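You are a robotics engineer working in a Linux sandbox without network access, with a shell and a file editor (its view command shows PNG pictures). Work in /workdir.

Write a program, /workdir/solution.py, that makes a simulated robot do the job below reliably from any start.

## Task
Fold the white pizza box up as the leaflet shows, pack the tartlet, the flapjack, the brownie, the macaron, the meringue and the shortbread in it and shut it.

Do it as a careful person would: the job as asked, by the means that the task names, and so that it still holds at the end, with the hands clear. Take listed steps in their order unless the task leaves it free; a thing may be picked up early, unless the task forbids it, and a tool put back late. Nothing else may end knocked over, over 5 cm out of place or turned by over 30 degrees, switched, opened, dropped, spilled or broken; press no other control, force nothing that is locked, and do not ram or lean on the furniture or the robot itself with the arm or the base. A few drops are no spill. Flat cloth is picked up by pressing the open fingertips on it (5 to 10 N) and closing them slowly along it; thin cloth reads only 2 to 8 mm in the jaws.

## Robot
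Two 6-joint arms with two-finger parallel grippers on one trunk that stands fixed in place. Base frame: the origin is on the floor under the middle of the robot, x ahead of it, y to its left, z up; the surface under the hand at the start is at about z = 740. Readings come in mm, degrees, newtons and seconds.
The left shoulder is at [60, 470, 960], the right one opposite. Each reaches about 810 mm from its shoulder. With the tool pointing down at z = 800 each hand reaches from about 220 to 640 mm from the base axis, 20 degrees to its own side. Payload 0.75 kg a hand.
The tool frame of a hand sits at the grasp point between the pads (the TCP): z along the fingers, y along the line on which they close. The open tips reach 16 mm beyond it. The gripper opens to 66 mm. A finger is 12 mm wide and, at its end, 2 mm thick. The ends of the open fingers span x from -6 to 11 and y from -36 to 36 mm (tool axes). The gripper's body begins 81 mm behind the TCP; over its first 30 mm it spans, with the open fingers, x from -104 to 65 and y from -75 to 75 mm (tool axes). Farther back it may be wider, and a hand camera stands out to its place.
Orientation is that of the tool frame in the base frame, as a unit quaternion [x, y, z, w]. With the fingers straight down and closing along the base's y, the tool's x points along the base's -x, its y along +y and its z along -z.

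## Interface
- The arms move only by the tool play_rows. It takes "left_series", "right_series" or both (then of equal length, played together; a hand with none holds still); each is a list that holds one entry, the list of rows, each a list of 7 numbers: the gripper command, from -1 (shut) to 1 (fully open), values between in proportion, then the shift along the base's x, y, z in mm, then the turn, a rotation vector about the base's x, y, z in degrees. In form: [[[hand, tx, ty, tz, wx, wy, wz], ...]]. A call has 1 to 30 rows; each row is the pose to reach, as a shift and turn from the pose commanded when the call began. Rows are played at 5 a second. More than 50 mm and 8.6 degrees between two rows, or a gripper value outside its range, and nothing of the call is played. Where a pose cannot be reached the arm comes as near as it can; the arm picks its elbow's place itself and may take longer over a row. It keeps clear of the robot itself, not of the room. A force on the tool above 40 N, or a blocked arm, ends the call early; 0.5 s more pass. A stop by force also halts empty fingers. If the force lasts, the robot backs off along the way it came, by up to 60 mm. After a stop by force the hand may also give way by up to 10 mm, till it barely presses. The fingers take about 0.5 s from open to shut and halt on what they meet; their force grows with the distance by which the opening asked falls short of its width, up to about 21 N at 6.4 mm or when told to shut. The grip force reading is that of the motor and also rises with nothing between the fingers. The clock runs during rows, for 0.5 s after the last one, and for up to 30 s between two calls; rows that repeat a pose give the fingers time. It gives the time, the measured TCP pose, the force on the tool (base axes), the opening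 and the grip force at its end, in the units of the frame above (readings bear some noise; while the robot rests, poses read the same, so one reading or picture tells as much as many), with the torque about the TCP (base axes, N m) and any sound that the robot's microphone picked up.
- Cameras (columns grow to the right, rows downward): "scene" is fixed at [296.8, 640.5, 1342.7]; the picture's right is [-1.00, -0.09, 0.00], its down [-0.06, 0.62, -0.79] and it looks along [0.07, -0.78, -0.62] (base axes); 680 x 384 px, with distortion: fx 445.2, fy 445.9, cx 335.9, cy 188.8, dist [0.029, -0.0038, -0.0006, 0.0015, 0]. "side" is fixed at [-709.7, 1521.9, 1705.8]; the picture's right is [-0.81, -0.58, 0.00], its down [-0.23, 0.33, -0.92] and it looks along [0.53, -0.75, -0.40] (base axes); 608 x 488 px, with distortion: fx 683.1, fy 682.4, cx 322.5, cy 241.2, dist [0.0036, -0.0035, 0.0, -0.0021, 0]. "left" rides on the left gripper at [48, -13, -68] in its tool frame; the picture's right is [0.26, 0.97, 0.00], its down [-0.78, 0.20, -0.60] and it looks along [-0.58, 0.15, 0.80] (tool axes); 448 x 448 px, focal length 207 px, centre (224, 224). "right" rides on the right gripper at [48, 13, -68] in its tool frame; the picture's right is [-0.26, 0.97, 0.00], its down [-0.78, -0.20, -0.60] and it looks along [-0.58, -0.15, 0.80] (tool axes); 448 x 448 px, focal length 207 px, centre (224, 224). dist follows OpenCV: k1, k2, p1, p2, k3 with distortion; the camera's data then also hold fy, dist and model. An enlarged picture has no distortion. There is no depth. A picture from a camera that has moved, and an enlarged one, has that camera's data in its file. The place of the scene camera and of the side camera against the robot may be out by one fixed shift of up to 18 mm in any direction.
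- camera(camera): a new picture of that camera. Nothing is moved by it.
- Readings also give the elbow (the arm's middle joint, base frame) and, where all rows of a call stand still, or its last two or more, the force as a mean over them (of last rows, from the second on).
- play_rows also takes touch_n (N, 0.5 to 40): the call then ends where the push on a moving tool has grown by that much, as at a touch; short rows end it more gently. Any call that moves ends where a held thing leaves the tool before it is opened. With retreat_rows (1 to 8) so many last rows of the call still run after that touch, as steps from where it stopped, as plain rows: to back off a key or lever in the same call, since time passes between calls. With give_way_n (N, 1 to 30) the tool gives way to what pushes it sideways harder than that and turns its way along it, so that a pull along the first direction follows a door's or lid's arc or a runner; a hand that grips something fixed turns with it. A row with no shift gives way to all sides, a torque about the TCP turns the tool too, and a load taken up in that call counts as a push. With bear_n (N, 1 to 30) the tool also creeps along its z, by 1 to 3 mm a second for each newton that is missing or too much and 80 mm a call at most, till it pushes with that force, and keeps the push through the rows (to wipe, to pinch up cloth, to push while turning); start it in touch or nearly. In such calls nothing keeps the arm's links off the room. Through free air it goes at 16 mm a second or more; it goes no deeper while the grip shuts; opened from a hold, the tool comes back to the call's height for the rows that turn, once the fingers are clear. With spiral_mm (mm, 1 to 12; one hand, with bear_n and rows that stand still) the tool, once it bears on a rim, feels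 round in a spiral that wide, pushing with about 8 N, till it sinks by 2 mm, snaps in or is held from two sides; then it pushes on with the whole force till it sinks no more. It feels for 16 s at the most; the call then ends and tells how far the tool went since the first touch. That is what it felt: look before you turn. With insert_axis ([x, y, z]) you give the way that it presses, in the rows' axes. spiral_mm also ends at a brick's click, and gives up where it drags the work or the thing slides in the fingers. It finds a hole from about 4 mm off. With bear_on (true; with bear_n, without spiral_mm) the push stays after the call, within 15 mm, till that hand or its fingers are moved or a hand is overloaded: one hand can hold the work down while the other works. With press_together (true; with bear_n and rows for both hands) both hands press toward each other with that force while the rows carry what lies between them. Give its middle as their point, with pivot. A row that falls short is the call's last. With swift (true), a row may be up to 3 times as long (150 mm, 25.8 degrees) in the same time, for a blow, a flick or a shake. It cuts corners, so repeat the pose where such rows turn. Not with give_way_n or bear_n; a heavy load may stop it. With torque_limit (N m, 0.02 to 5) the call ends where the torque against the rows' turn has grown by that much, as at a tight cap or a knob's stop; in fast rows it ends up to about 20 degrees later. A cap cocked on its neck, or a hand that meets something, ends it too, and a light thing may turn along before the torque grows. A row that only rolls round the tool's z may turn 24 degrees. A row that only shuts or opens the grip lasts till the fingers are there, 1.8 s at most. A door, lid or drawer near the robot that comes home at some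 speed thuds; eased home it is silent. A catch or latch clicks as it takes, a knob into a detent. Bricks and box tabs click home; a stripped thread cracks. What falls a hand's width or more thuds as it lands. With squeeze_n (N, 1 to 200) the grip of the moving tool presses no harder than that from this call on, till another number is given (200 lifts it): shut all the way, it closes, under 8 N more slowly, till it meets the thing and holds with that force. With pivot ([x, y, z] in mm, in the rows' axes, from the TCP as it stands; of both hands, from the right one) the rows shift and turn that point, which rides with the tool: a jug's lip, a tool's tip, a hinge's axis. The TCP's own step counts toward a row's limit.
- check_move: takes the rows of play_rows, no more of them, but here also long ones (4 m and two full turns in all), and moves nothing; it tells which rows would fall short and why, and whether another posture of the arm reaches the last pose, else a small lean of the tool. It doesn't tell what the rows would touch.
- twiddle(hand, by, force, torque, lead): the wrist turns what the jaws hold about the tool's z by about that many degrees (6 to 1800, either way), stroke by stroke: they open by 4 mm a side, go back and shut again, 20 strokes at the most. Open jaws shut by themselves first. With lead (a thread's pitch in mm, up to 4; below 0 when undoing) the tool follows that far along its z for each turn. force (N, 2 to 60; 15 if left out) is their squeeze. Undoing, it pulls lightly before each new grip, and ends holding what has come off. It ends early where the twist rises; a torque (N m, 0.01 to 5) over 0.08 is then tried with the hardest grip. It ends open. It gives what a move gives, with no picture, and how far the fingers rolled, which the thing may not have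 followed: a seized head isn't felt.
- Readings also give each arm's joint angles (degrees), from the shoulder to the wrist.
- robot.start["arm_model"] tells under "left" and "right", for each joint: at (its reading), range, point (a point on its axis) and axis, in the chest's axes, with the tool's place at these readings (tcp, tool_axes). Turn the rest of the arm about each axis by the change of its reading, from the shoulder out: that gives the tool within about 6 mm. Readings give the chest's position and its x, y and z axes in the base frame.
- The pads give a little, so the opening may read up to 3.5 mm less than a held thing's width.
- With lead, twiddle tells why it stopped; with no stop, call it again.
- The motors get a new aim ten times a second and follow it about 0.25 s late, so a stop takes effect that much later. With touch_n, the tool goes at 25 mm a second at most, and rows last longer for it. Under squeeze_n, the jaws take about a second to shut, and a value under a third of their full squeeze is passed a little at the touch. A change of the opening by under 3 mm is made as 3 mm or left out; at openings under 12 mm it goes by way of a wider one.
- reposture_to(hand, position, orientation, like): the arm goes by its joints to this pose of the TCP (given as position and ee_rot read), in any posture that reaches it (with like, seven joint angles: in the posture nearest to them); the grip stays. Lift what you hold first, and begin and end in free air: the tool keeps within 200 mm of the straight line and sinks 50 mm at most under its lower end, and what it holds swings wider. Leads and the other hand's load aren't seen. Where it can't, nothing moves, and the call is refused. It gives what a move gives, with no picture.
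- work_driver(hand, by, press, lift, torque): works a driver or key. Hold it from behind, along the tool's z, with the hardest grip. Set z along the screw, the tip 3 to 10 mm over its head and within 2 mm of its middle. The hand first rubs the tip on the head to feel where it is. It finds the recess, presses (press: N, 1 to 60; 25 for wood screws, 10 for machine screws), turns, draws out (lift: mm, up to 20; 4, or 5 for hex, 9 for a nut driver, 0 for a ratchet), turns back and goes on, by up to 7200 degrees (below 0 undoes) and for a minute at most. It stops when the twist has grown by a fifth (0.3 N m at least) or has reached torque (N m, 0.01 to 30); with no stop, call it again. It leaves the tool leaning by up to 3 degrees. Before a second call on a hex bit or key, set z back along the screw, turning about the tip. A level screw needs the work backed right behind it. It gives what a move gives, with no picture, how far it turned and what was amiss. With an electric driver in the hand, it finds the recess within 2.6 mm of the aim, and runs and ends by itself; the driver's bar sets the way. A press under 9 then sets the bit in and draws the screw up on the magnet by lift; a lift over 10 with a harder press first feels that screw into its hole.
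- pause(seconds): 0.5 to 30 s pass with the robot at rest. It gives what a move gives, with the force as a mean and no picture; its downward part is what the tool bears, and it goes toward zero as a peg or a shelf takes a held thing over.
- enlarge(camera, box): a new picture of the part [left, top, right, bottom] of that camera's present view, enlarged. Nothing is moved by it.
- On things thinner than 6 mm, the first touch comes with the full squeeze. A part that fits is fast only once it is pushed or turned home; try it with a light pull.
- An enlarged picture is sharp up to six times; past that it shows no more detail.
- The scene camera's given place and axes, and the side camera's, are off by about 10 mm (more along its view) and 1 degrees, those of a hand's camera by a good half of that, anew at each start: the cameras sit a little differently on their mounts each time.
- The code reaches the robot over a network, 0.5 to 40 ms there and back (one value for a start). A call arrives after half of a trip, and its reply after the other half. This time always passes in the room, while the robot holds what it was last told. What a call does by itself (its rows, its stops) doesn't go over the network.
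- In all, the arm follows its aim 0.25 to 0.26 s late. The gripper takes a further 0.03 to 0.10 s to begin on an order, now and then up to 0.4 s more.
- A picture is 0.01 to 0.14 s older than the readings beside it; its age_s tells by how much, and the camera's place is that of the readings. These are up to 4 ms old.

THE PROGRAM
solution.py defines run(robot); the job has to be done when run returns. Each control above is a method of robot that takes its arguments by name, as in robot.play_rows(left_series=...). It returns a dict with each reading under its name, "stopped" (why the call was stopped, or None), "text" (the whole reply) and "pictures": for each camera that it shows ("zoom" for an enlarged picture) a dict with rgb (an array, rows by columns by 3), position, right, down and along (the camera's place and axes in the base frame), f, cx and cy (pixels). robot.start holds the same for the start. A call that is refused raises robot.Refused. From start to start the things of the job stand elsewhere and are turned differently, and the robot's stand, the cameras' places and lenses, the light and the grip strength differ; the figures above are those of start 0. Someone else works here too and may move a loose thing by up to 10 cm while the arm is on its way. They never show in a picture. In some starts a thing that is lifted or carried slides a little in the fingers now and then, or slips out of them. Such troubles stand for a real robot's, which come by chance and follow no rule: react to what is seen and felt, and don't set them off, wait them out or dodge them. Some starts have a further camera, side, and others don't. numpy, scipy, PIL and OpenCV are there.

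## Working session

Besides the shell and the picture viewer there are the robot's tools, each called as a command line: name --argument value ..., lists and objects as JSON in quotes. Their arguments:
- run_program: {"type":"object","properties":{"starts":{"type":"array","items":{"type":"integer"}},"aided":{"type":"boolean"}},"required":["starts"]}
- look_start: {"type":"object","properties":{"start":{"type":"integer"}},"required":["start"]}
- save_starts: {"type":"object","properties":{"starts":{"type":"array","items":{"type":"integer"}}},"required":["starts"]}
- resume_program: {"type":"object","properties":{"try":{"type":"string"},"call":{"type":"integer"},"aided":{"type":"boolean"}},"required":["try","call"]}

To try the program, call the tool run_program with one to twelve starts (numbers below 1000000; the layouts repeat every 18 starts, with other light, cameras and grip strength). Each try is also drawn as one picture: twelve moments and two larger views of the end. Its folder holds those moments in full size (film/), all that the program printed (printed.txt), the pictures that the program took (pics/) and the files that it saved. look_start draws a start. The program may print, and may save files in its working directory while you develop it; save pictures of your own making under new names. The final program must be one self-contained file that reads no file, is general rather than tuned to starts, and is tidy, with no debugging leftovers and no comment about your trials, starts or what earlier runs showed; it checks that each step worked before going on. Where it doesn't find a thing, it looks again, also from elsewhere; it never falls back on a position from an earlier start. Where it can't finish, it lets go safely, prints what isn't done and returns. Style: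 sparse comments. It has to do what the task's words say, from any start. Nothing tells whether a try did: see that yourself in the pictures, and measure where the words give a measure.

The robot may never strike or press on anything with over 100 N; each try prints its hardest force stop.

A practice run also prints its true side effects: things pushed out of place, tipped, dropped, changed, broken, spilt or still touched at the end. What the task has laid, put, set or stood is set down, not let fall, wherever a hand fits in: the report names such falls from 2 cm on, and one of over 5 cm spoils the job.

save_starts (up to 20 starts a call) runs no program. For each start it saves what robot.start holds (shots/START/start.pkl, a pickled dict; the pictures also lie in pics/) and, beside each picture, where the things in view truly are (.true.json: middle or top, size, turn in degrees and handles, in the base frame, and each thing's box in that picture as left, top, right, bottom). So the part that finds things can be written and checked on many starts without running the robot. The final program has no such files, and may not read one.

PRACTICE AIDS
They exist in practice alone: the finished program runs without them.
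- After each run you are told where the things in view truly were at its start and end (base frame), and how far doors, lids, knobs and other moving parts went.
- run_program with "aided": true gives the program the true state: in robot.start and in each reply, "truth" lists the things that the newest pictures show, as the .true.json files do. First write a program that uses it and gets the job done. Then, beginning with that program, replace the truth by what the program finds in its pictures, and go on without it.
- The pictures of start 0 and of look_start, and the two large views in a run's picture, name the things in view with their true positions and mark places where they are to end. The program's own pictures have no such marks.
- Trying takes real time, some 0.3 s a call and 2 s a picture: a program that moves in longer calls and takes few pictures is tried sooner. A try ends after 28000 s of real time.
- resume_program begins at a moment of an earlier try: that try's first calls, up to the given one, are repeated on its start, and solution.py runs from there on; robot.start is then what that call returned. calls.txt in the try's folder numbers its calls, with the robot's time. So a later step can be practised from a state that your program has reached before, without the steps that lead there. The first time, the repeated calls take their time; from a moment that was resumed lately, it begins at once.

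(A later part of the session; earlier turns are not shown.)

```bash
cd /workdir; cat p/e_food.py p/f_room.py dbg_cal.py off.py t2.py t8.py
```

```text
# ---------------------------------------------------------------- the pastries

# length (0 if round), width, height, hue and strength of the colour
PASTRIES = {
    'tartlet': (0, 50, 18, 77, 1.1), 'flapjack': (60, 32, 18, 61, .62), 'brownie': (44, 44, 20, 36, .33),
    'macaron': (0, 42, 21, -15, .41), 'meringue': (0, 44, 21, 0, 0), 'shortbread': (66, 26, 16, 69, .35),
}


def chroma(rgb):
    return -np.diff(np.log(np.float32(rgb) + 10), axis=-1)


def beyond_outline(name, yaw, points):
    """How far the points lie outside a pastry that stands at the origin."""
    length, width = PASTRIES[name][:2]
    if not length:
        return np.linalg.norm(points, axis=-1) - width / 2
    return (abs(points @ rot(Z * yaw)[:2, :2]) - (length / 2, width / 2)).max(-1)


def match_pastry(view, name, corner, size, scale, yaws):
    length, width, height, hue, strength = PASTRIES[name]
    rgb, seen = view.from_above(corner, size, scale, TABLE + 3 + height * (.5 if strength else .25))
    colour = cv2.GaussianBlur(chroma(rgb) - view.cast, (0, 0), 1.5 / scale)
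    vivid = np.linalg.norm(colour, axis=-1) + 1e-6
    unlike = [np.hypot(wrap(heading(colour.T).T - h) / 12, np.log(vivid / s) / .28) for *_, h, s in PASTRIES.values() if s]
    coloured = np.float32(np.clip(vivid * 8 - .9, 0, 1) * seen)
    grid = (np.indices((int(96 / scale) | 1,) * 2).transpose(1, 2, 0) - int(48 / scale)) * scale

    def mean(image, where):
        return cv2.filter2D(np.float32(image), -1, np.float32(where / where.sum()), borderType=cv2.BORDER_CONSTANT)

    best = (-np.inf,)
    for yaw in yaws if length else [0]:
        out = beyond_outline(name, yaw, grid)
        if strength:
            own = np.hypot(wrap(heading(colour.T).T - hue) / 12, np.log(vivid / strength) / .28) <= np.minimum(np.min(unlike, 0), 3)
            inside, ring = np.clip(1 - out / scale, 0, 1), (out > 1) & (out < 8)
            score = mean(coloured, inside) - mean(coloured, ring) + np.minimum(mean(own * coloured, inside), .35) - .55
        else:
            light = cv2.GaussianBlur(np.log(np.float32(rgb).mean(2) + 10), (0, 0), 1 / scale)
            slopes, score = np.stack(np.gradient(light, scale), -1), -2 * mean(coloured, out < 3)
            for a in range(0, 360, 20):
                step = np.clip(70 * (abs(slopes @ ray(a)) - .7 * abs(slopes @ ray(a + 90))), 0, 1) * seen
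                score += mean(step, (abs(out + 1.5) < 2) & (abs(wrap(heading(grid.T).T - a)) <= 10)) / 13
        score[mean(seen, out < 3) < .93] = -1
        if score.max() > best[0]:
            best = score.max(), *(corner + (np.array(np.unravel_index(score.argmax(), size)) + .5) * scale), yaw
    return best


def find_pastry(view, name, near=None, within=130):
    """x, y and yaw of the pastry, or None."""
    corner, size = (np.array([BEAM, -450]), (250, 360)) if near is None else (near[:2] - within - 40, (int(within / 1.25) + 32,) * 2)
    score, *rough = match_pastry(view, name, corner, size, 2.5, range(0, 180, 15))
    if score > .25:
        score, *place = match_pastry(view, name, np.array(rough[:2]) - 56, (112, 112), 1, rough[2] + np.arange(-12, 13, 2))
        if score > .45:
            return np.array(place)


# ---------------------------------------------------------------- the room on the table

HAND = np.array([(x, side * y, z) for side in (1, -1) for x, y, z in
                 [(0, 36, 0), (0, 78, -94), (0, 78, -130), (77, 30, -84), (77, 20, -130), (-107, 35, -106),
                  (-107, 20, -155), (-70, 70, -110), (35, 35, -230), (-35, 35, -230)]])
TRAY = np.array([87.5, 135])


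def carried(T, points):
    """The points in each of many frames."""
    return np.einsum('...ij,nj->...ni', T[..., :3, :3], points) + T[..., None, :3, 3]


class Room:
    """What limits the hands and the box. Clearances are in mm, for arrays of points or poses."""

    def __init__(self):
        self.beam, self.edge = BEAM, BEAM
        self.foot, self.slant, self.span = 480, 0, 150    # the leaflet: x at y = 0, dx / dy, and its left end
        self.tray = None

    def survey(self, views, pose):
        """Finds the leaflet's foot and the table's near edge, as straight steps in the views laid on the table."""
        corner, size, scale = np.array([BEAM, -720]), (200, 300), 3
        cells = corner + (np.indices(size).transpose(1, 2, 0) + .5) * scale
        blank = panel_at((cells - pose[:2]) @ rot(Z * pose[2])[:2, :2]) >= 0
        free = cv2.erode(np.uint8(~blank), np.ones((5, 5), np.uint8))
        rises, changes, counts = np.zeros((3, *size), np.float32)
        for view in views:
            rgb, seen = view.from_above(corner, size, scale, TABLE)
            step = 2 * np.gradient(np.log(np.float32(rgb) + 10), axis=0)
            seen = cv2.erode(np.uint8(seen), np.ones((3, 3), np.uint8)) * free
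            rises += np.clip(step.min(2), -.3, .3) * seen
            changes += np.clip(abs(step).max(2), 0, .2) * seen
            counts += seen
        (x, y), best = cells.transpose(2, 0, 1), [0, 0]
        self.foot, self.edge = apply(on_table(pose), EDGE_POINT)[:, 0].max(), pose[0] - 150
        for slant in np.arange(-.2, .21, .01):
            path = np.stack(np.broadcast_arrays(np.arange(size[1]), (x + slant * (y - pose[1]) - BEAM) / scale - .5), -1)
            seen = sample(counts, path)
            rise, change = (sample(total, path) / (seen + .3) for total in (rises, changes))
            score = rise.sum(1) * (x[:, 0] > pose[0] + 120)
            k = score.argmax()
            if score[k] > max(best[0], 10):
                best[0], self.foot, self.slant = score[k], x[k, 0] - slant * pose[1] - 3, slant
                self.span = y[0, np.convolve(rise[k] > .15, np.ones(9), 'same') > 7].max(initial=-150) + 30
            score = change.sum(1) / ((seen > .5).sum(1) + 30) * (x[:, 0] < pose[0] - 90)
            if abs(slant) < .07 and score.max() > max(best[1], .06):
                best[1], self.edge = score.max(), x[score.argmax(), 0]
        return best

    def set_tray(self, places):
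        """The tray's pose from the six pastries, which stand on it in two rows."""
        points = np.array([p[:2] for p in places])
        middle = points.mean(0)
        along = np.linalg.svd(points - middle)[2][0]
        self.tray = on_table((*middle, heading(along) + 90))

    def from_leaflet(self, points):
        x, y, z = np.moveaxis(points, -1, 0)
        return np.maximum(self.foot + self.slant * y + .33 * (z - TABLE) - x, y - self.span)

    def from_beam(self, points):
        return np.maximum(points[..., 0] - self.beam, points[..., 2] - BEAM_HEIGHTS[1] - 10)

    def from_tray(self, points):
        beside = (abs(apply(inv(self.tray), points)[..., :2]) - TRAY).max(-1)
        return np.maximum(beside, 3 * (points[..., 2] - TABLE - 26))

    def margin(self, arm, T):
        hand = carried(T, HAND)
        from_shoulder = np.linalg.norm((hand - arm.shoulder)[..., :2], axis=-1) - 110
        return np.minimum(arm.slack(T), np.min([self.from_leaflet(hand), self.from_beam(hand), from_shoulder], (0, -1)))

    def vantage(self, arm, target, distance, lean=(0, 0), roll=0, aim=18, floor=TABLE + 70):
        """The free pose nearest to the wish from which the camera sees the target, aim degrees off the tool's axis.
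        The lean is toward the shoulder and across."""
        bearing, best = heading(target - arm.shoulder), np.inf
        for more, across, farther in np.ndindex(9, 5, 4):
            more, across = 8 * (more - 4), 12 * (across - 2)
            R = rot(Z * bearing) @ rot((lean[1] + across, -lean[0] - more, 0)) @ down(-roll)
            sight = (distance + 50 * farther) * np.array([-sin(aim), 0, cos(aim)])
            T = frame(R, target - R @ (arm.mount[:3, 3] + sight))
            short = max(0, 25 - self.margin(arm, T)) + max(0, floor - carried(T, HAND)[:, 2].min())
            cost = 3 * short + np.hypot(more, across) + 9 * farther + 4 * max(0, lean[0] + more - 36)
            if cost < best:
                best, pose = cost, T
        return shift(*ray(bearing) * min(0, arm.slack(pose) - 15)) @ pose


import pickle,time
np.set_printoptions(suppress=True,linewidth=200,precision=1)
def run(robot):
    link=Link(robot); R=Arm(link,'right'); L=Arm(link,'left'); log=[]; room=Room()
    def snap(A):
        v=A.look(); log.append((A.name,{**link.last,'pictures':{A.name:dict(rgb=v.rgb,f=v.f,cx=224,cy=224)}})); return v
    def park(A): A.fly(frame(down(0),(300,330,1040) if A is L else (300,-480,1060)),66)
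    try:
        s=rough_sighting(View(R,robot.start['pictures']['right']),None,15); pose,w=fit_errors([R],[s],s.pose)
        room.foot=pose[0]+150
        park(L); ss=[]
        for A in (R,L):
            if A is L:
                park(R)
                for tgt,ro in (((460,220,TABLE),0),((460,150,TABLE),-60)):
                    L.fly(room.vantage(L,np.array(tgt),380,(0,0),ro,aim=12)); snap(L)
            for k,(pt,d,lean,roll) in enumerate(VANTAGES[A.name]):
                T=room.vantage(A,apply(on_table(pose),(*pt,0)),d,lean,roll); A.fly(T,66 if k%2==0 else 36)
                v=snap(A); g=gap(A.pose,T); s=rough_sighting(v,pose,15 if k<3 else 6)
                if s is None: print(A.name,k,'unseen'); continue
                d=delta(v.pose,s.camera); ss.append(s); pose,w=fit_errors([R,L] if A is L else [R],ss,pose)
                if s.agreement()<.8 or g[0]>6: print(A.name[0],k,'miss',g,'ag %.2f'%s.agreement(),s.seen.sum(),d)
        print(pose,w); print(R.errors); print(L.errors)
        park(L)
    finally:
        pickle.dump((robot.start,log,R.errors,L.errors),open('log.pkl','wb'))
import pickle,glob,sys,time,types,importlib
import numpy as np, cv2
from PIL import Image
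np.set_printoptions(suppress=True,linewidth=200,precision=1)
src=''.join(open(f).read() for f in sorted(glob.glob('/workdir/p/[a-y]_*.py')))
open('/workdir/lib.py','w').write(src)
from lib import *
class FakeRobot:
    def __init__(s,start): s.start=start
def draw(s,scale=1):
    im=s.view.rgb.copy(); im=(255*(im/255.)**.7).astype(np.uint8); im[s.view.hidden>.5,0]+=30
    if scale!=1: im=cv2.resize(im,None,fx=scale,fy=scale,interpolation=cv2.INTER_CUBIC)
    i,uv,n,w=visible_edges(s.view,s.camera,stacked(s.angles,s.pose),NAMES)
    if len(i):
        a,b=s.view.find_edges(uv,n,2)
        for u,ok in zip(uv,(abs(a)<1.3)&(b>.06)): cv2.circle(im,tuple(((u+.5)*scale).astype(int)),1,(0,200,0) if ok else (255,0,0),-1)
    return im
def sheet(ims,cols,size=None,out='/workdir/v/m.png'):
    if size: ims=[cv2.resize(i,(size,int(size*i.shape[0]/i.shape[1])),interpolation=cv2.INTER_AREA) for i in ims]
    ims=ims+[ims[0]*0]*(-len(ims)%cols)
    Image.fromarray(np.vstack([np.hstack(ims[i:i+cols]) for i in range(0,len(ims),cols)])).save(out)
TP=np.load('/workdir/truepose.npy'); TP[:,2]=np.degrees(TP[:,2])%360
from off import *
def load(d):
    S,log,eR,eL=pickle.load(open(d+'/log.pkl','rb')); link=Link(FakeRobot(S)); A={n:Arm(link,n) for n in('right','left')}
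    A['right'].calibrate(eR); A['left'].calibrate(eL)
    V=[]
    for n,r in log: link.last=r; V.append(View(A[n],r['pictures'][n]))
    return S,A,V
from t2 import *
from tools_truth import truth
for d in sorted(glob.glob('runs/08[45]_start*')):
    n=int(d.split('start')[1])
    if d.startswith('runs/084') and n in(4,14,2) or d=='runs/085_start10': continue
    S,A,V=load(d); r=Room(); s=rough_sighting(V[0],TP[n],10); pose=Sighting(V[0],TP[n],{},{},(10,3)).pose; V[0].hide_robot()
    t=time.time(); b=r.survey(V[:9]+V[11:],pose); print(n,'foot %.0f slant %.2f span %.0f edge %.0f'%(r.foot+r.slant*pose[1],r.slant,r.span,r.edge),np.round(b,2).tolist(),'%.1fs'%(time.time()-t))
    T=truth(n)
    for v in V[9:11]:
        out=[];t=time.time()
        for k in PASTRIES:
            p=find_pastry(v,k)
            if p is None: out.append('-'); continue
            sc=match_pastry(v,k,p[:2]-56,(112,112),1,[p[2]])[0]
            out.append('%s %.2f'%(np.r_[p[:2]-T[k]['centre'][:2],(p[2]-T[k]['yaw']+45)%90-45 if PASTRIES[k][0] else []].round().astype(int),sc) if k in T else '?')
        print('    ',*out,'%.1fs'%(time.time()-t),sep=' | ')
```

```bash
cd /workdir; cat src/prim1.py; cat mk0.sh; cat tools_truth.py
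```

```text
class Stopped(Exception): pass
def cs(a): return np.array([np.cos(np.radians(a)),np.sin(np.radians(a))])
def polar(th,r,off=1.4): return np.array([0,1.4])+r*cs(th)+off*cs(th-90)
class Flap:
    def __init__(s,A,name,H,deg,L,sgn=1,lean=0):
        s.A=A; s.name=name; s.F=tf(rv([0,0,deg]),[*H,0]); s.L=L; s.sgn=sgn; s.lean=lean; s.dz=0; s.dpsi=0
    def P(s,x,psi,w,z=2.8):
        lam=s.lean*np.clip(psi/25,0,1); R=s.F[:3,:3]@rv([0,-psi-s.dpsi,0])@rv([lam,0,0])@down(-90*s.sgn)
        return tipT(app(s.F,[x,0,z+s.dz+2.2*max(0,cs(psi)[1])+5.1*abs(cs(lam)[1])*cs(psi)[0]]),R,-s.sgn*w/2)
    def tip(s,side):
        return app(np.linalg.inv(BOX@s.F)@s.A.true(),[0,side*s.sgn*s.A.width()/2,16])
    def look(s,half=60): return zoom(app(s.F,[10,0,20]),half)
    def play(s,seq,tag="",**kw):
        Ts=[];ws=[];Fs=[]; prev=s.state
        for now in seq:
            now=np.array(now,float); n=int(max(1,*np.ceil(abs(now-prev)[:3]/[8,6,8])))
            for t in np.arange(1,n+1)/n:
                x,p,w,q,N,P=prev*(1-t)+t*now; Ts.append(s.P(x,p,w)); ws.append(w-q); Fs.append(s.F[:3,:3]@[-P,0,-N])
            prev=now
        s.state=prev; s.A.play(Ts,ws,press=Fs,at=-s.sgn,tag=tag,**kw)
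    def hover(s,x,psi,w,high=None):
        A=s.A
        if high: A.fly(s.P(x,psi,w,high),w=w)
        A.go(s.P(x,psi,w,8),w=w,step=15); A.settle(2,1); s.state=np.array([x,psi,w,0,0,0.])
    def touch(s,x,th,psi):
        e=polar(th,s.L)-[x,2.8]; d=e@cs(psi+90); return e@cs(psi)-.115*max(d,0),d
    def roll(s,x,th0,psi0,psis):
        from scipy.optimize import brentq
        d0=s.touch(x,th0,psi0)[1]; out=[]
        for a in psis:
            th=brentq(lambda t:s.touch(x,t,a)[1]-d0,a-20,a+90); out.append((a,s.touch(x,th,a)[0],th))
        return out
    def st(s): print('      out',s.tip(1),'in',s.tip(-1))
    def step(s,seq,N,P=0,**kw):
        s.play([(x,a,w,q,N+s.bias,P) for x,a,w,q in seq],**kw); s.bias=float(np.clip(s.bias+.6*(N-s.A.force()[2]),-6,14))
        if W.last['stopped']: raise Stopped
    def feel(s,x=-12,high=70):
        w=min(65.5,s.L-x+6); v=-np.degrees(2.8/w); s.dz=s.dpsi=0; s.bias=3; s.rest=0
        s.hover(x,v-2,w,high)
        s.A.go(s.P(x,v-2,w,2.8+w*.035),press=10,at=s.sgn); s.h1=s.tip(1)[2]
        s.play([(x,v+2,w,0,12,0)]); s.h2=s.tip(-1)[2]
        s.dz=s.h2-2.8; s.dpsi=np.degrees((s.h1-s.dz)/w); print('   dz %.1f dpsi %.1f'%(s.dz,s.dpsi))
    def outer(s,x,w):
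        return s.P(x,-np.degrees(2.8/w)-2,w,2.8+w*.035)
    def stroke(s,x,*a,**k):
        try: return s.stroke1(x,*a,**k)
        except Stopped:
            A=s.A; A.play([A.goal]*2,[66,66],squeeze_n=200); A.go(tf(None,[0,0,40])@A.goal); A.sync(); s.hover(x,-5,66); s.bias=0; return 0
    def stroke1(s,x,psis,G,N,P,drag=.6,first=False):
        A=s.A; w0=s.L-x; w=min(65.5,w0+6); v=-np.degrees(2.8/w0); up=tf(None,[0,0,6]); x0=x+w0+5-w
        A.play([up@A.goal,up@s.outer(x0,w),up@s.outer(x0,w)],[s.state[2],w,w],squeeze_n=200)
        A.play([s.outer(x0,w)]*2+[s.outer(x-1,w0),s.outer(x-3,w0),s.outer(x-4,w0)],[w,w,w0,w0,w0],press=[s.F[:3,:3]@f for f in np.array([[0,0,-7]]*2+[[-3,0,-7]]*3)],at=s.sgn)
        s.x=x; x=s.tip(-1)[0]; s.state=np.array([x,v-2,w0,0,8,2]); a0=v-.15 if first else v+1.5
        for i in range(3):
            s.step([(x,a0,w0,0)],N-3,2); o,k=s.tip(1)[2]-s.h1,s.tip(-1)[2]-s.h2
            if not first or k<.3 and o<.25 and abs(A.force()[2]-N+3)<5: break
            a0-=np.degrees((o-k)/w0)+.1*np.sign(o-k)*(max(o,k)>.25)
        s.state[3]=100; s.step([(x,a0,w0,100)]*4,N-3,P/2,squeeze_n=G); log=['%.1f'%(A.width()-w0)]
        for seg in psis:
            w=A.width(); p=s.state[1]
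            if w<.8 or first and w<w0-10: break
            x=s.tip(-1)[0]; s.state[[0,2]]=x,w; f=lambda a:max(w-(cs(p+4)[0]-cs(a+4)[0])*14,min(w,2.6))
            s.step([(x-drag*(i+1)/len(seg),a,f(a),100) for i,a in enumerate(seg)],N if w>8 else 8,P if w>8 else 0)
            log.append('%d:%.1f/%d'%(seg[-1],A.width(),A.force()[2]))
        print('   x %.1f seat %.1f %.1f bias %.0f'%(x-s.x,o,k,s.bias),*log); s.look()
        return A.width()
    def back(s,w2=64):
        x=s.tip(-1)[0]; a=s.state[1]; w=s.A.width(); s.state=np.array([x,a,w,0,10,0]); X=s.x if w>20 else -3
        s.play([(x,a,w+4,0,6,0),(x,a,w+6,0,5,0),(x,a*.8,max(w+6,w2-12),0,5,0),((x+X)/2,a/3,w2,0,6,0),(X,0,w2,0,6,0),(X,0,w2,0,6,-2)],squeeze_n=200)
        s.A.go(tf(None,[0,0,8])@s.A.goal); rebox()
    def fold(s,hold=30):
        s.feel(); x=-12 if s.L>44 else -15
        for i in range(6):
            w=s.stroke(x,[[-2,-1],[0,1.5,3],[5,7,9],[11,13,15],[17,19,21],[23,25]],12,21,7,first=True); s.back()
            if w>s.L-x-10: break
        for i in range(4):
            w=s.stroke(x,np.linspace(2,48,12).reshape(4,3),12,17,5,1)
            if i and w>8:
                x1=s.tip(-1)[0]; s.step([(x1,48,w/2,100),(x1,48,3,100),(x1,48,3,100),(x1,48,3,100)],10,squeeze_n=200,tag='shut'); w=s.A.width()
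            if .8<w<8: break
            s.back()
        x1=s.tip(-1)[0]; s.step([(x1,50,3,100)]*2,10,squeeze_n=200,tag='pinch'); s.look()
        if hold: call('pause',seconds=hold); s.look()
        s.back(60); s.away()
    def flatten(s,rho,top=166,wait=12,high=None,N=23):
        A=s.A; xa=max(s.L*cs(rho)[0]+7-60,-s.L-12); s.bias=2
        if high: A.fly(s.P(xa,15,65,high),w=65)
        A.go(s.P(xa,15,65,s.L),w=65); A.go(s.P(xa,15,65,8),step=15); s.state=np.array([xa,15,65,0,0,0.])
        s.step([(xa,15,65,0)]*2,N); seq=[]
        for a in np.linspace(rho,top,12):
            for r in np.arange(s.L-8,8,-1):
                d=polar(a,r)-[xa,4]; psi=np.degrees(np.arctan2(d[1],d[0]))
                if psi<38 and np.hypot(*d)>14: break
            seq.append((xa,psi,min(65,np.hypot(*d)),0))
        for k in range(0,12,3): s.step(seq[k:k+3],N,tag='over'); s.look()
        call('pause',seconds=wait); s.look(); x=s.tip(-1)[0]
        s.step([(x,*q[1:]) for q in seq[-1:1:-1]]+[(x,20,65,0)],12); A.go(s.P(x,20,65,10),hold=1); A.go(s.P(x,15,65,s.L+25),step=15)
    def away(s):
        s.A.go(tf(None,[0,0,70])@s.A.goal,step=20)
def lean(n,P,deg):
    u=np.array([60,470 if n=='left' else -470,0])-app(BOX,P); u[2]=0; u/=np.linalg.norm(u)
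    return BOX[:3,:3].T@down(np.degrees(np.arctan2(-u[1],-u[0])),np.cross([0,0,1],u)*deg)
def hold(A,P,deg=25,F=22,R=None):
    R=lean(A.n,P,deg) if R is None else R; P=np.array(P,float)
    A.fly(tipT(P+[0,0,60],R),w=0); A.go(tipT(P+[0,0,10],R),step=15); A.go(tipT(P,R),press=F,hold=1,tag='hold')
def unhold(A,h=60):
    A.go(tf(None,[0,0,8])@A.goal,hold=1); A.go(tf(None,[0,0,h])@A.goal)
def roll(A,T):
    p=T[:3,3]-A.K.pt[1]; az=np.degrees(np.arctan2(p[1],p[0])); yaw=np.degrees(np.arctan2(-T[1,0]-T[0,1],T[1,1]-T[0,0]))
    return (az-yaw+180)%360-180
def ear(A,sx,sy,wait=15,N=20):
    S=np.array([sx,sy])
    def P(a,g,w,psi,z=0):
        c=cs(g)*S; R=rv([0,0,np.degrees(np.arctan2(c[1],c[0]))])@rv([0,-psi,0])@down(-90*sgn)
        return tipT([*(a+[101.5,103.2])*S,2.8+z],R,-sgn*w/2)
    def sweep(a,gs,N,tag=''):
        ws=[np.clip(-a@cs(g)+np.sqrt((a@cs(g))**2+100),11,65) for g in gs]
        A.play([P(a,g,w,np.interp(w,[9,30],[3,7])) for g,w in zip(gs,ws)],ws,press=N,at=-sgn,tag=tag); return gs[-1],ws[-1],7
    a=np.array([-36,5.]); b=np.array([-33,-27.])
    sgn=1; sgn=1 if abs(roll(A,P(a,80,64,0)))<90 else -1
    A.fly(P(a,25,65,7,70),w=65); A.go(P(a,25,65,7,8),step=15); A.go(P(a,25,65,7),press=N,at=-sgn,hold=1,tag='')
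    sweep(a,[*np.linspace(29,84,12),84],N); zoom([sx*90,sy*100,20],80)
    e=sweep(a,[*np.linspace(78,42,7),42],N/2); A.go(P(a,*e,7),hold=1); rebox()
    A.go(P(b,72,65,7,7),w=65,step=10); A.go(P(b,72,65,7),press=N,at=-sgn,hold=1,tag='')
    sweep(b,[*np.linspace(77,130,12),130],N); zoom([sx*90,sy*100,20],80)
    call('pause',seconds=wait)
    e=sweep(b,[*np.linspace(124,84,8),84],N/2)
    A.go(P(b,*e,8)); A.go(P(b,*e,70),step=20)
def drag(A,P,to,yaw,N=8):
    P=np.array([*P,2.8]); R=down(90); R=R if abs((BOX[:3,:3]@R)[0,0]+1)<1 else down(-90)
    A.fly(tipT(P+[0,0,60],R),w=64); A.go(tipT(P+[0,0,8],R),step=15); A.go(tipT(P,R),press=N,hold=1)
    d=np.r_[to,740]-BOX[:3,3]; BOX[:]=tf(rv([0,0,yaw]),[*to,740]); A.go(tipT(P,R),press=BOX[:3,:3].T@(d/np.linalg.norm(d)*.45*N-[0,0,N]),step=12,astep=1.5,hold=1,tag='drag'); unhold(A); rebox()
def pin(A,P,lean=20,F=24,yaw=90):
    R=rv([-lean,0,0])@down(yaw); P=np.array([*P,2.8+5*cs(lean)[1]])
    print('roll',roll(A,tipT(P,R)))
    A.fly(tipT(P+[0,0,80],R),w=60); A.go(tipT(P+[0,0,8],R),step=15); A.go(tipT(P,R),press=F,hold=1,tag='pin')
class Front:
    def __init__(s,A,x=0):
        s.A=A; s.x=x; s.sgn=1; s.F=np.zeros(3); s.side=1; s.dz=0; s.lean=0
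        if abs(roll(A,s.P(0,50,0,0)))>90: s.sgn=-1
    def P(s,y,z,tau,w):
        return tipT([s.x,y-106.6,z+s.dz],rv([0,0,-90])@rv([0,tau,0])@rv([s.lean,0,0])@down(-90*s.sgn),-s.side*s.sgn*w/2)
    def tip(s): return app(inbox(s.A),[0,-s.side*s.sgn*s.A.width()/2,16])+[0,106.6,-s.dz]
    def track(s,seq,gain=.7,lim=27,tag='',**kw):
        Ts=[];ws=[]
        for now in seq:
            now=np.array(now,float); n=int(max(1,*np.ceil(abs(now-s.state)/[7,7,5,10])))
            for t in np.arange(1,n+1)/n: x=s.state*(1-t)+t*now; Ts.append(s.P(*x)); ws.append(x[3])
            s.state=now
        s.A.play(Ts,ws,press=s.F+1e-6,at=-s.side*s.sgn,**kw); t=s.tip(); e=np.array([s.x,*now[:2]])-t
        print('  ',now.astype(int),'tip',t.round().astype(int),'ff',s.F[1:].round().astype(int),'F',(BOX[:3,:3].T@s.A.force()).round().astype(int),'w',s.A.width())
        s.F[1:]+=gain*e[1:]; s.F*=min(1,lim/(np.linalg.norm(s.F)+1e-9))
        if W.last['stopped']: raise Stopped
    def look(s): zoom([0,-110,40],110)
    def at(s,*x): s.state=np.array(x,float); s.F[:]=0; s.A.go(s.P(*x),w=x[3],step=15)
    def lift(s):
        A=s.A; s.side=-1; t=(27,60); A.fly(s.P(-110,70,*t),w=60); s.at(-110,8,*t); A.settle()
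        s.F[:]=0,0,-7; s.track([(-110,1,*t)]*2,0); s.dz+=s.tip()[2]-1
        for k in range(4):
            s.F[:]=0,4,-7; s.track([(-105,1,*t),(-96,1,*t),(-96,1,*t)],0)
            s.F[:]=0,8,-5; s.track([(-94,1,*t)]*2,0)
            if s.tip()[1]>-94: break
            s.F[:]=0,9,0; s.track([(y,z,*t) for y,z in ((-99,3),(-99,6),(-98.5,10),(-98,14),(-97,18),(-95,22),(-92,26),(-88,30),(-86-k,33))],0); s.look()
            call('pause',seconds=3); s.F[:]=0; s.track([(-100,20,*t),(-110,8,*t)],0); s.look()
            s.F[:]=0,0,-7; s.track([(-110,1,*t)]*2,0)
        s.F[:]=0,6,-2; s.track([(-80,2,*t),(-66,6,*t)],0); s.look()
        s.F[:]=0,5,3; s.track([(-56,16,*t),(-46,28,*t),(-30,40,*t),(-18,44,*t)],0); s.look()
        s.F[:]=0; s.track([(-50,40,*t),(-90,40,*t)],0); s.at(-125,70,*t); s.side=1; s.look()
    def over(s):
        s.at(-115,70,30,0); s.at(-108,20,30,0)
        s.F[:]=0,3,0; s.track([(-75,35,30,0),(-55,52,30,0),(-35,64,30,0),(-15,76,30,0)],0)
        s.track([(0,80,30,0),(12,80,30,14)]); s.look()
        for p in [(24,74,30,30),(34,63,30,42),(38,50,30,48),(39,44,28,48)]:
            s.track([p],.5); s.look()
X=np.array([1.,0,0])
def lidT(a4,a5): return about([0,106.4,1.4],X,a4)@about([0,154.6,1.4],X,a5)
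def flapT(a4,a5,a6): return lidT(a4,a5)@about([0,357.4,1.4],X,a6)
def ear3(A,sx,sy,rest,wait=10,N=20,top=152,lam=10):
    S=np.array([sx,sy]); t0=12*cs(rest+90)+9*cs(rest); u=-28; a=np.array([u,max(-56,t0[1]-np.sqrt(65**2-(t0[0]-u)**2))])
    def P(t,z=0):
        d=t-a; w=np.hypot(*d); c=d/w*S; R=rv([0,0,np.degrees(np.arctan2(c[1],c[0]))])@rv([0,-min(7,np.degrees(5/w)),0])@rv([-lam*sx*sy,0,0])@down(-90*sgn)
        return tipT([*(a+[101.5,103.2])*S,2.8+z+5*cs(lam)[1]],R,-sgn*w/2),min(w,66)
    def tip(th,r):
        n=cs(th); p=r*cs(th+90); c=(p-a)/np.hypot(*(p-a)); return p+n*(1.4+8*abs(c[0]*n[1]-c[1]*n[0]))
    sgn=1; sgn=1 if abs(roll(A,P(tip(120,30))[0]))<90 else -1
    print('anchor',a)
    A.fly(P(t0,70)[0],w=65); A.go(P(t0,8)[0],step=15); A.go(P(t0)[0],press=N,at=-sgn,hold=1)
    pts=[tip(t,np.interp(t,[rest,120],[14,28])) for t in np.linspace(rest,top,14)]
    Ts,ws=zip(*map(P,pts+pts[-1:])); A.play(Ts,ws,press=N,at=-sgn,tag='ear3'); zoom([sx*90,sy*100,20],80); call('pause',seconds=wait)
    Ts,ws=zip(*map(P,pts[:3:-1]+[t0])); A.play(Ts,ws,press=N/2,at=-sgn); A.go(P(t0,8)[0]); A.go(P(t0,70)[0],step=20)
def behind(a4,a5,off=4,d=335,x=0,tilt=None):
    p=app(lidT(a4,a5),[x,d,-off]); p[2]=max(p[2],6); t=np.interp(a4+a5,[50,110,150],[46,20,10]) if tilt is None else tilt
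    return tipT(p,rv([-t,0,0])@down(-90))
def raise_lid(R,L):
    Rl=rv([0,12,0])@rv([35,0,0])@down(-90)
    hold(L,(10,0,5),F=22,R=Rl)
    a6=W.ang['lid flap']
    def G(a,d=357.4+20): return tipT(app(flapT(a,0,a6),[0,d,1.4]),rv([min(a+a6-90,50),0,0])@down(180))
    R.fly(G(0,440),w=30); R.go(G(0),step=15); R.settle(); R.play([G(0)]*6,[0]*6,tag='pinch',squeeze_n=10)
    R.play([G(t) for t in np.linspace(3,56,18)],tag='lift'); call('pause',seconds=8)
    R.play([G(t) for t in np.linspace(54,36,5)],tag='back'); R.play([G(36)]*3,[60]*3,squeeze_n=200); R.go(G(36,440),step=15); hz()
    T=behind(0,0,d=400); R.fly(tf(None,[0,0,120])@T,w=0); R.go(T,tag='low'); R.go(behind(0,0),step=15,tag='under')
    for seg in (np.linspace((5,8),(90,12),20),np.linspace((90,16),(90,30),4)):
        R.play([behind(*a) for a in seg],tag='push')
    call('pause',seconds=10)
    R.play([behind(*a) for a in np.linspace((90,30),(30,8),16)],tag='back'); view((0,50,120),230); unhold(L,90)
cat src/geo0.py src/kin0.py src/start0.py src/arm1.py src/prim1.py - > solution.py
python3 - "$@" >> solution.py <<'P'
import sys,glob,pickle
if len(sys.argv)>2:
    s=pickle.load(open(glob.glob(f'runs/{int(sys.argv[1]):03d}*')[0]+'/log.pkl','rb'))[0]; print('RESUME=',(int(sys.argv[2]),s[int(sys.argv[2])]))
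else: print('RESUME=None')
P
import json,glob
def truth(n):
    d={}
    for f in glob.glob(f'/workdir/shots/{n}/pics/*.true.json'):
        for t in json.load(open(f))['things']:
            d.setdefault(t['name'],t)
    return d
```

```bash
cd /workdir; cat src/arm1.py | head -120; for r in 042 051 057 064 075 077 080; do echo "=== $r"; f=$(ls -d runs/${r}_*)/solution.py; grep -v '^RESUME' $f | awk '/^def main/{p=1} p' | cut -c1-260; done
```

```text
import pickle,time,os
np.set_printoptions(suppress=True,linewidth=200,precision=1)
CAL={'right':([0.97,-0.22,0.44,-3.85,-2.78,1.53],[-7.1,5.5,-1.5,-.3,-.3,.1]),'left':([0.2,1.43,-0.27,-0.16,-2.14,2.67],[-6.1,-.6,1.2,-.2,-1,0])}
def rvec(R): return Rot.from_matrix(R).as_rotvec(degrees=True)
def down(yaw=0,tilt=(0,0,0)): return rv(tilt)@rv([0,0,yaw])@np.diag([-1.,1,-1])
def lerp(A,B,t): return tf(rv(t*rvec(B[:3,:3]@A[:3,:3].T))@A[:3,:3],A[:3,3]+t*(B[:3,3]-A[:3,3]))
def gap(A,B): return np.linalg.norm(A[:3,3]-B[:3,3]),np.linalg.norm(rvec(A[:3,:3]@B[:3,:3].T))
class W: last=None; n=0; snap={}; arms={}; robot=None; ang={}; log=[]
BOX=tf(rv([0,0,-174.6]),[452.2,-228.2,740])
def call(name,**kw):
    W.n+=1; r=getattr(W.robot,name)(**kw)
    if 'right_position' in r: W.last=r
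    return r
def snap(): W.snap[W.n]=pickle.dumps((BOX,W.ang,{n:{k:v for k,v in a.__dict__.items() if k!='K'} for n,a in W.arms.items()},{k:v for k,v in W.last.items() if k not in('pictures','truth')}))
KP=np.array([1.5,4.8,4.0,1.0,1.9,.3]); SAG=np.array([0,-.14,-.16,-.7,-.4,0]); BAND=np.array([.26,.17,.2,.22,.18,.33]); BANDG=np.array([0,.078,.11,0,0,0])
class Arm:
    def __init__(s,n,st=None):
        s.n=n; s.K=Kin(START0,n); W.arms[n]=s
        if st: s.__dict__.update(st); return
        s.off=np.array(CAL[n][0]); b=CAL[n][1]; s.B=tf(None,b[:3]+s.K.pt[1])@tf(rv(b[3:]))@tf(None,-s.K.pt[1])
        s.w=W.last[n+'_width']; s.trim=np.zeros((2,6)); s.z=np.zeros(6); s.sync()
    def sync(s):
        s.cmd=tf(None,[0,0,6])@s.read()
        call('reposture_to',hand=s.n,position=s.cmd[:3,3].tolist(),orientation=Rot.from_matrix(s.cmd[:3,:3]).as_quat().tolist(),like=W.last[s.n+'_joint angles'])
        s.qp=s.q(); s.qc=s.K.ik(s.cmd,s.qp)[0]; s.goal=s.true(); s.loaded=False; s.synced=True
    def read(s): return tf(Rot.from_quat(W.last[s.n+'_ee_rot']).as_matrix(),W.last[s.n+'_position'])
    def q(s):
        q=np.array(W.last[s.n+'_joint angles'])[JI]; T,J=s.K.jac(q); A=s.read(); w=np.array([1,1,1,.8,.8,.8])
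        e=np.r_[A[:3,3]-T[:3,3],rvec(A[:3,:3]@T[:3,:3].T)]; J=J*w[:,None]
        return q+np.linalg.solve(J.T@J+np.eye(6),J.T@(e*w))
    def true(s): return s.B@s.K.fk(s.q()+s.off)
    def width(s): return W.last[s.n+'_width']
    def force(s): return np.array(W.last[s.n+'_ft_force'])
    def solve(s,T,q):
        q,e=s.K.ik(np.linalg.inv(s.B)@T,q+s.off)
        if e>1: print('UNREACHABLE',s.n,round(e,1))
        return q-s.off
    def offset(s,q,z,tau=0):
        g=s.K.grav(q); return SAG*g+(BAND+BANDG*abs(g-tau))*z+tau/KP
    def play(s,Ts,ws=None,tag='',press=0,at=0,**kw):
        Fs=np.array(press,float); Fs=np.array([0,0,-Fs]) if Fs.ndim==0 else Fs
        Fs=np.broadcast_to(Fs,(len(Ts),3))@BOX[:3,:3].T; loaded=bool(Fs.any())
        q0=s.q(); q=s.qp if loaded and s.loaded else q0; prev=s.cmd; rows=[]; run=np.zeros(6)
        for i,T in enumerate(Ts):
            qn=s.solve(T,q); d=qn-q; q=qn; w0=s.w; run=np.where(run*d<0,0,run)+d
            if ws is not None: s.w=float(np.clip(ws[i],0,66))
            s.z=np.sign(d)+(s.z-np.sign(d))*np.exp(-abs(d)/(.25 if loaded else .06))
            J=s.K.jac(q)[1]; tau=J[:3].T@Fs[i]*.0573+J[3:].T@np.cross(T[:3,:3]@[0,at*s.w/2,16],Fs[i])/1000
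            s.qc=q+s.offset(q,s.z,tau)+s.trim[0]*(1-s.z)/2+s.trim[1]*(1+s.z)/2; C=s.K.fk(s.qc)
            n=int(max(1,*np.ceil(np.array(gap(prev,C))/[48,8.3])))
            rows+=[(lerp(prev,C,k/n),w0+(s.w-w0)*k/n) for k in range(1,n+1)]; prev=C
        s.qp=q; s.goal=Ts[-1]; s.loaded=loaded
        while rows:
            now,rows=rows[:30],rows[30:]
            call('play_rows',**{s.n+'_series':[[[w/33-1,*map(float,C[:3,3]-s.cmd[:3,3]),*map(float,rvec(C[:3,:3]@s.cmd[:3,:3].T))] for C,w in now]]},**kw); s.cmd=now[-1][0]
            if W.last['stopped']: break
        q=s.q(); s.report(tag)
        if 'measured one' in W.last['text']: s.cmd=s.read(); s.qc=s.qp=q; s.goal=s.true(); s.synced=False
        elif not loaded:
            s.trim*=np.exp(-abs(q-q0)/30)
            e=np.clip(s.qc-q-s.offset(q,s.z),-1,1)
            for k,sg in enumerate((-1,1)): s.trim[k]+=np.where((s.z*sg>.7)&((run*sg>.08)),.7*(e-s.trim[k]),0)
        snap(); return W.last
    def report(s,tag=''):
        T=s.true(); G=s.goal; tip=[0,0,16]; Rb=BOX[:3,:3].T
        extra=[l for l in W.last['text'].split('\n') if 'sound' in l or 'heard' in l or 'click' in l]
        W.log.append((W.n,s.n,tag,T,G,s.qc,{k:v for k,v in W.last.items() if k not in('pictures','truth')}))
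        if tag or extra or W.last['stopped']:
            print(f"#{W.n}",s.n[0],tag,app(np.linalg.inv(BOX),app(T,tip)).round().astype(int),'e',Rb@(app(T,tip)-app(G,tip)),'%.1f'%gap(T,G)[1],'F',(Rb@s.force()).round().astype(int),'w',s.width(),W.last[s.n+'_finger_force'],(W.last['stopped'] or '')[:70],*extra)
    def path(s,T,step=30,astep=7,hold=0):
        A=s.goal; n=int(max(1,*np.ceil(np.array(gap(A,T))/[step,astep])))
        return [lerp(A,T,min(i,n)/n) for i in range(1,n+1+hold)]
    def go(s,T,w=None,step=30,astep=7,hold=0,**kw):
        Ts=s.path(T,step,astep,hold); s.play(Ts,None if w is None else [w]*len(Ts),**kw)
    def fly(s,T,w=None):
        if not s.synced: s.sync()
        q0=s.q(); p=T[:3,3]-s.K.pt[1]; az=np.degrees(np.arctan2(p[1],p[0])); sg=s.K.ax[0,2]
        yaw=np.degrees(np.arctan2(-T[1,0]-T[0,1],T[1,1]-T[0,0])); q1=s.solve(T,[sg*az,20,80,0,80,np.clip(sg*((az-yaw+180)%360-180),-170,170)])
        A=s.true(); n=int(max(1,abs(q1-q0).max()/7.5,gap(A,T)[0]/35)+1); Ts=[]
        for t in np.arange(1,n+1)/n: C=s.B@s.K.fk(q0+(q1-q0)*t+s.off); C[:3,3]=A[:3,3]+t*(T[:3,3]-A[:3,3]); Ts.append(C)
        s.play(Ts,None if w is None else [w]*n)
    def settle(s,n=2,tol=.8):
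        for _ in range(n):
            if np.linalg.norm(app(s.true(),[0,0,16])-app(s.goal,[0,0,16]))<tol and gap(s.true(),s.goal)[1]<.35: break
            s.play([s.goal])
def tipT(P,R,y=0):
    R=BOX[:3,:3]@R; return tf(R,app(BOX,P)-R@[0,y,16])
def zoom(P,half=110,cam='scene'):
    p=START0['pictures'][cam]; P=app(BOX,P); u,v=project(p,camT(p),P); h=half*p['f']/np.linalg.norm(P-p['position']); H,Wd=p['rgb'].shape[:2]; w=h*Wd/H
    r=call('enlarge',camera=cam,box=[int(max(0,u-w)),int(max(0,v-h)),int(min(Wd,u+w)),int(min(H,v+h))]); angles(r); return r
def angles(r):
    if r.get('seen'): return
    r['seen']=1
    T=r.get('truth') or []; A={t['name'][16:]:t['now'] for t in T if 'now' in t}
    print('   ',{k:v for k,v in A.items() if abs(v)>.4 and abs(v-W.ang.get(k,0))>.15 or abs(v-W.ang.get(k,0))>.5},*[('tilt',t['tilt']) for t in T if t['name']=='white pizza box' and t['tilt']]); W.ang.update(A)
def hz(n='right',box=(100,60,360,320)):
    r=call('enlarge',camera=n,box=list(box)); angles(r); return r
PIV={'':(0,0),'right side':(101.5,0),'left side':(-101.5,0),'front wall':(0,-106.6),'back wall':(0,106.4),'lid':(0,154.6)}
def rebox(r=None):
    r=r or call('camera',camera='side'); angles(r); A=[];B=[];ya=[]
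    for t in r.get('truth') or []:
        k=t['name'][16:]
        if t['name'].startswith('white') and k in PIV and (k!='lid' or abs(W.ang.get('back wall',0))<3): A.append(PIV[k]); B.append(t.get('pivot',t['centre'])[:2])
        if t['name']=='white pizza box': ya=t['yaw']
    if not A: print('no box'); return
    A=np.array(A,float);B=np.array(B,float); a=A-A.mean(0); b=B-B.mean(0)
    y=np.degrees(np.arctan2((a[:,0]*b[:,1]-a[:,1]*b[:,0]).sum(),(a*b).sum())) if len(A)>1 else ya
    BOX[:3,:3]=rv([0,0,y]); BOX[:2,3]=B.mean(0)-BOX[:2,:2]@A.mean(0); print('    box',BOX[:2,3],round(y,1),len(A)); snap()
def view(P=(0,0,20),half=170,cam='scene'): rebox(zoom(P,half,cam))
def inbox(A): return np.linalg.inv(BOX)@A.true()
def run(robot):
    W.robot=robot; W.last=robot.start
    if RESUME:
        B,W.ang,st,W.last=pickle.loads(RESUME[1]); BOX[:]=B; W.n=RESUME[0]; R=Arm('right',st['right']); L=Arm('left',st['left'])
    else: R=Arm('right'); L=Arm('left')
    try: main(R,L)
    finally: pickle.dump((W.snap,W.log),open('log.pkl','wb'))
=== 042
def main(R,L):
    drag(R,(0,0),(410,-190),-178,14); view()
    for sx,sy in ((1,-1),(-1,-1),(1,1),(-1,1)):
        print('ear',sx,sy); ear(R,sx,sy); view()
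=== 051
def main(R,L):
    for a in [('right side',(101.5,0),0,48.1,1),('left side',(-101.5,20),180,48.1,-1)]:
        f=Flap(R,*a); f.flatten(W.ang[a[0]],high=90); view()
    for sx,sy in ((1,-1),(-1,-1),(1,1),(-1,1)):
        print('ear',sx,sy); ear(R,sx,sy,10); view()
=== 057
def main(R,L):
    f=Front(L,15); f.state=np.array([14,10,0,18.]); f.F[:]=0,-2,-3; f.dz=-2
    f.sgn=1 if abs(gap(f.P(*f.state),L.true())[1])<90 else -1
    for p in [(11,10,0,12),(8,10,0,0)]:
        f.track([p,p],.3,squeeze_n=10); f.look()
    unhold(R,70)
    Rr=rv([0,12,0])@rv([-45,0,0])@down(90); P=lambda y,z:tipT([68,y-106.6,z],Rr)
    R.go(P(50,90),w=0,tag='over'); R.go(P(3,66),step=15,tag='near'); R.settle(); f.look()
    for F in (5,12,18,24,30):
        R.go(P(3,54),press=F,hold=1,tag='press'); f.look(); print(W.last['text'].split('chest axes')[1][50:])
        if W.last['stopped']: break
    R.go(P(3,66)); R.go(P(50,90)); f.look()
    f.F[:]=0
    f.track([(14,10,0,20),(22,10,0,36)],0,squeeze_n=200); f.look()
    f.at(22,90,0,36); f.look()
    view()
=== 064
def main(R,L):
    big=lambda:view((0,100,90),230)
    ear3(R,1,1); big(); ear3(R,-1,1); big()
=== 075
def main(R,L):
    def big(): rebox(call('enlarge',camera='side',box=[290,240,410,336]))
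    ear3(R,-1,1,67); view((0,200,20),250)
    f=Flap(R,'lid flap',(0,357.4),90,39.6,-1); f.flatten(W.ang['lid flap'],top=134,wait=4,high=70); view((0,200,20),250)
    raise_lid(R,L)
    print('roll',[roll(L,tipT([0,-103,52],rv([0,10,0])@rv([38,0,0])@down(y))) for y in (0,180)])
=== 077
def main(R,L):
    L.go(tipT([10,0,110],rv([0,12,0])@rv([35,0,0])@down(-90))); L.fly(tf(down(-60),[330,170,900]),w=66)
    R.go(tf(None,[0,0,150])@R.goal); R.fly(tipT([0,30,260],down(90)),w=64); drag(R,(0,0),(385,-55),180); R.go(tipT([0,0,270],down(90))); R.fly(tf(down(60),[330,-350,1020]))
    P={'tartlet':(434,248,None,50,(58,22)),'brownie':(510,208,-123,44,(0,22)),'macaron':(471,135,None,42,(-58,22)),'meringue':(586,167,None,44,(-58,-52)),'flapjack':(395,176,-30,32,(0,-52)),'shortbread':(547,95,-32,26,(55,-52))}
    for k,(x,y,yaw,w,s) in P.items():
        p=np.array([x,y,747.]); q=app(BOX,[*s,5.8]); sh=np.array([60,470,0])
        az=lambda v:np.degrees(np.arctan2(v[1]-470,v[0]-60))
        t=max(5,max(np.degrees(np.arcsin(np.clip((np.hypot(*(v-sh)[:2])-590)/216,0,1))) for v in (p,q)))
        a=az(p) if yaw is None else az(p)+((yaw-az(p)+45)%90-45 if k=='brownie' else (yaw-az(p)+90)%180-90)
        b=az(q) if k not in('flapjack','shortbread') else -85
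        G=lambda v,a,z=0,t=t:tf(rv([0,0,a])@rv([0,-t,0])@down(0),v+[0,0,z+5*cs(t)[1]])@tf(None,[0,0,-16])
        print(k,round(t),round(a),round(b)); wo=min(66,w+22)
        L.fly(G(p,a,70),w=wo); call('camera',camera='left'); L.go(G(p,a,25),step=20); L.settle(); L.go(G(p,a),step=8); L.settle(1)
        L.play([G(p,a)]*9,[0]*9,squeeze_n=4,tag='grip'); L.go(G(p,a,70),step=15,tag='lift'); call('camera',camera='left')
        L.go(G(q,b,70),tag='over'); L.go(G(q,b,12),step=15); L.settle(); L.go(G(q,b,-1),step=4,hold=1,tag='down')
        wd=L.width()+9; L.play([G(q,b,-1)]*3,[wd]*3,squeeze_n=200,tag='open'); L.go(G(q,b,-1)@tf(None,[0,0,-30]),step=10); L.go(G(q,b,90))
    r=zoom((0,0,20),150); print([(t['name'],np.round(app(np.linalg.inv(BOX),t['centre'])),t.get('tilt')) for t in r['truth'] if t['name'] in P])
=== 080
def main(R,L):
    def big(): rebox(call('enlarge',camera='side',box=[290,240,410,336]))
    big()
    Rl=rv([0,10,0])@rv([35,0,0])@down(-90); y=-102
    L.fly(tipT([0,y,85],Rl),w=0); L.go(tipT([0,y,60],Rl),step=10); L.settle(); L.go(tipT([0,y,54],Rl),press=14,hold=1,tag='top')
    R.go(tf(None,[0,-100,0])@R.goal); R.fly(tf(None,[0,0,120])@behind(35,10,60,335),w=0); R.go(behind(35,10,60,335)); R.go(behind(35,10,4,335),step=10)
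    for seg in (np.linspace((35,10,335),(88,14,335),12),np.linspace((90,16,330),(90,35,290),8),np.linspace((90,38,280),(90,62,215),10)):
        R.play([behind(a,b,4,d) for a,b,d in seg],tag='push')
    big(); a=62
    L.go(tipT([0,y,66],Rl),hold=1,tag='up'); L.go(tipT([0,-135,80],Rl))
    def lid(t):
        nonlocal a
        for _ in range(2):
            e=t-W.ang['lid']-(W.ang['back wall']-90)
            if abs(e)<1: break
            a+=e; R.go(behind(90,a,4,215),step=8,hold=1,tag='push'); big()
    lid(74)
    def face(a5,a6,r): return tipT(app(flapT(90,a5,a6),[0,357.4+r,0])+[0,-4,0],Rl)
    L.play([face(74,a,30) for a in np.linspace(68,104,9)],tag='flap'); L.settle(); big()
    for t,r in ((78,28),(81,20)):
        L.go(face(t,103,r),tag='flap'); lid(t); big()
    L.go(tipT([0,-135,80],Rl),step=8); big()
    if W.ang['lid flap']<83: return
    for t,F in ((4,2),(8,4),(10,8)):
        R.go(behind(90,a+t,4,215),press=[0,0,-F],step=8,hold=1,tag='press'); big()
    call('pause',seconds=10); big()
    R.go(behind(90,75,8,215),step=3); big(); R.go(behind(90,90,110,215)); big(); call('pause',seconds=20); big(); view((0,0,30),150)
```

```bash
cd /workdir; ls runs | tr '\n' ' '; echo; cat src/start0.py | head -60; ls runs/085_start4; cat runs/085_start4/printed.txt | head -40
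```

```text
002_start0 003_start0 004_start5 005_start0 006_start0 007_start0 008_start0 009_start0 010_start0 011_start0 012_start0 013_start0 014_start0 015_start0 016_start0 017_start0 018_start0 019_start0 020_start0 021_start0 022_start0 023_start0 024_start0 025_start0 025_start18 025_start36 025_start54 026_start0 026_start20 027_start0 028_start0 029_start0 030_start0 031_start0 032_start0 033_start0 034_start0 035_start0 036_start0 037_start0 038_start0 039_start0 040_start0 041_start0 042_start0 043_start0 044_start0 045_start0 046_start0 047_start0 048_start0 049_start0 050_start0 051_start0 052_start0 053_start0 054_start0 055_start0 056_start0 057_start0 058_start0 059_start0 060_start0 061_start0 062_start0 063_start0 064_start0 065_start0 066_start0 067_start0 068_start0 069_start0 070_start0 071_start0 072_start0 073_start0 074_start0 075_start0 076_start0 077_start0 078_start0 079_start0 080_start0 081_start0 082_start0 083_start0 084_start0 084_start10 084_start14 084_start16 084_start2 084_start4 084_start5 084_start7 085_start10 085_start13 085_start14 085_start2 085_start4 085_start8 
START0={'arm_model': {'left': {'at': [51.25, 13.56, 0.0, 82.19, 0.04, 85.56, 50.98], 'range': [[-175.0, 175.0], [-104.0, 70.0], [0.0, 0.0], [2.0, 178.0], [-175.0, 175.0], [-105.0, 126.0], [-175.0, 175.0]], 'point': [[60.0, 470.0, -48.1], [60.0, 470.0, 0.0], [60.0, 470.0, 0.0], [140.3, 370.0, 277.7], [264.8, 214.8, 257.6], [327.1, 137.2, 247.6], [325.5, 139.0, 142.9]], 'axis': [[0.0, 0.0, -1.0], [0.7799, 0.6259, 0.0], [0.0, 0.0, 0.0], [0.7799, 0.6259, 0.0], [-0.6227, 0.776, 0.1003], [0.7799, 0.6259, -0.0006], [0.0148, -0.0175, 0.9997]], 'slides': [False, False, False, False, False, False, False], 'tcp': [324.2, 140.7, 47.9], 'tool_axes': [[-0.9999, 0.0039, 0.0141], [0.0041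, 0.9998, 0.0174], [-0.014, 0.0175, -0.9997]]}, 'right': {'at': [51.09, 12.06, 0.0, 79.77, 0.04, 89.39, 50.9], 'range': [[-175.0, 175.0], [-104.0, 70.0], [0.0, 0.0], [2.0, 178.0], [-175.0, 175.0], [-105.0, 126.0], [-175.0, 175.0]], 'point': [[60.0, -470.0, -48.0], [60.0, -470.0, 0.0], [60.0, -470.0, 0.0], [135.9, -375.9, 280.9], [261.5, -220.4, 274.6], [324.3, -142.6, 271.4], [322.8, -144.3, 166.7]], 'axis': [[0.0, 0.0, 1.0], [-0.7781, 0.6281, 0.0], [0.0, 0.0, 0.0], [-0.7781, 0.6281, 0.0], [0.6278, 0.7777, -0.0318], [-0.7781, 0.6281, 0.0007], [-0.0139, -0.016, -0.9998]], 'slides': [False, False, False, False, False, False, False], 'tcp': [321.6, -145.8, 71.7], 'tool_axes': [[-0.9999, -0.0024, 0.0131], [-0.0026, 0.9999, -0.0159], [-0.0131, -0.016, -0.9998]]}}, 'pictures': {'scene': {'position': [296.8, 640.5, 1342.7], 'right': [-0.9956, -0.0941, 0.0], 'down': [-0.0582, 0.6159, -0.7857], 'along': [0.0739, -0.7822, -0.6187], 'f': 445.2, 'cx': 335.9, 'cy': 188.8, 'fy': 445.9, 'dist': [0.029, -0.0038, -0.0006, 0.0015, 0.0], 'model': 'radial', 'age_s': 0.045}, 'side': {'position': [-709.7, 1521.9, 1705.8], 'right': [-0.8145, -0.5802, 0.0], 'down': [-0.2326, 0.3266, -0.9161], 'along': [0.5315, -0.7462, -0.401], 'f': 683.1, 'cx': 322.5, 'cy': 241.2, 'fy': 682.4, 'dist': [0.0036, -0.0035, 0.0, -0.0021, 0.0], 'model': 'radial', 'age_s': 0.04}}}
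START0['pictures']['scene']['rgb']=np.zeros((384,680));START0['pictures']['side']['rgb']=np.zeros((488,608))
calls.txt
film
film.png
log.pkl
pics
printed.txt
solution.py
[ 425.3 -213.8  189.4] [1.4 3.7 4.4 1.7 1.5 3.7 2.7 5.1 1.9 2.1 1.5 2.  0.9 2.9 3.8 2.4 1.2]
[-1.2 -1.   1.2  0.3  1.4 -1.6  0.9 -2.5  1.  -0.2  0.3 -0.1 -3.4 -1.5 -0.7  0.4 -0.3 -0.1]
[ 0.9 -0.4 -0.8  2.7 -4.1  2.  -0.9  2.5  2.2  0.6  0.6 -0.1 -4.6 -0.9  4.1  0.1 -0.3 -0.1]
```

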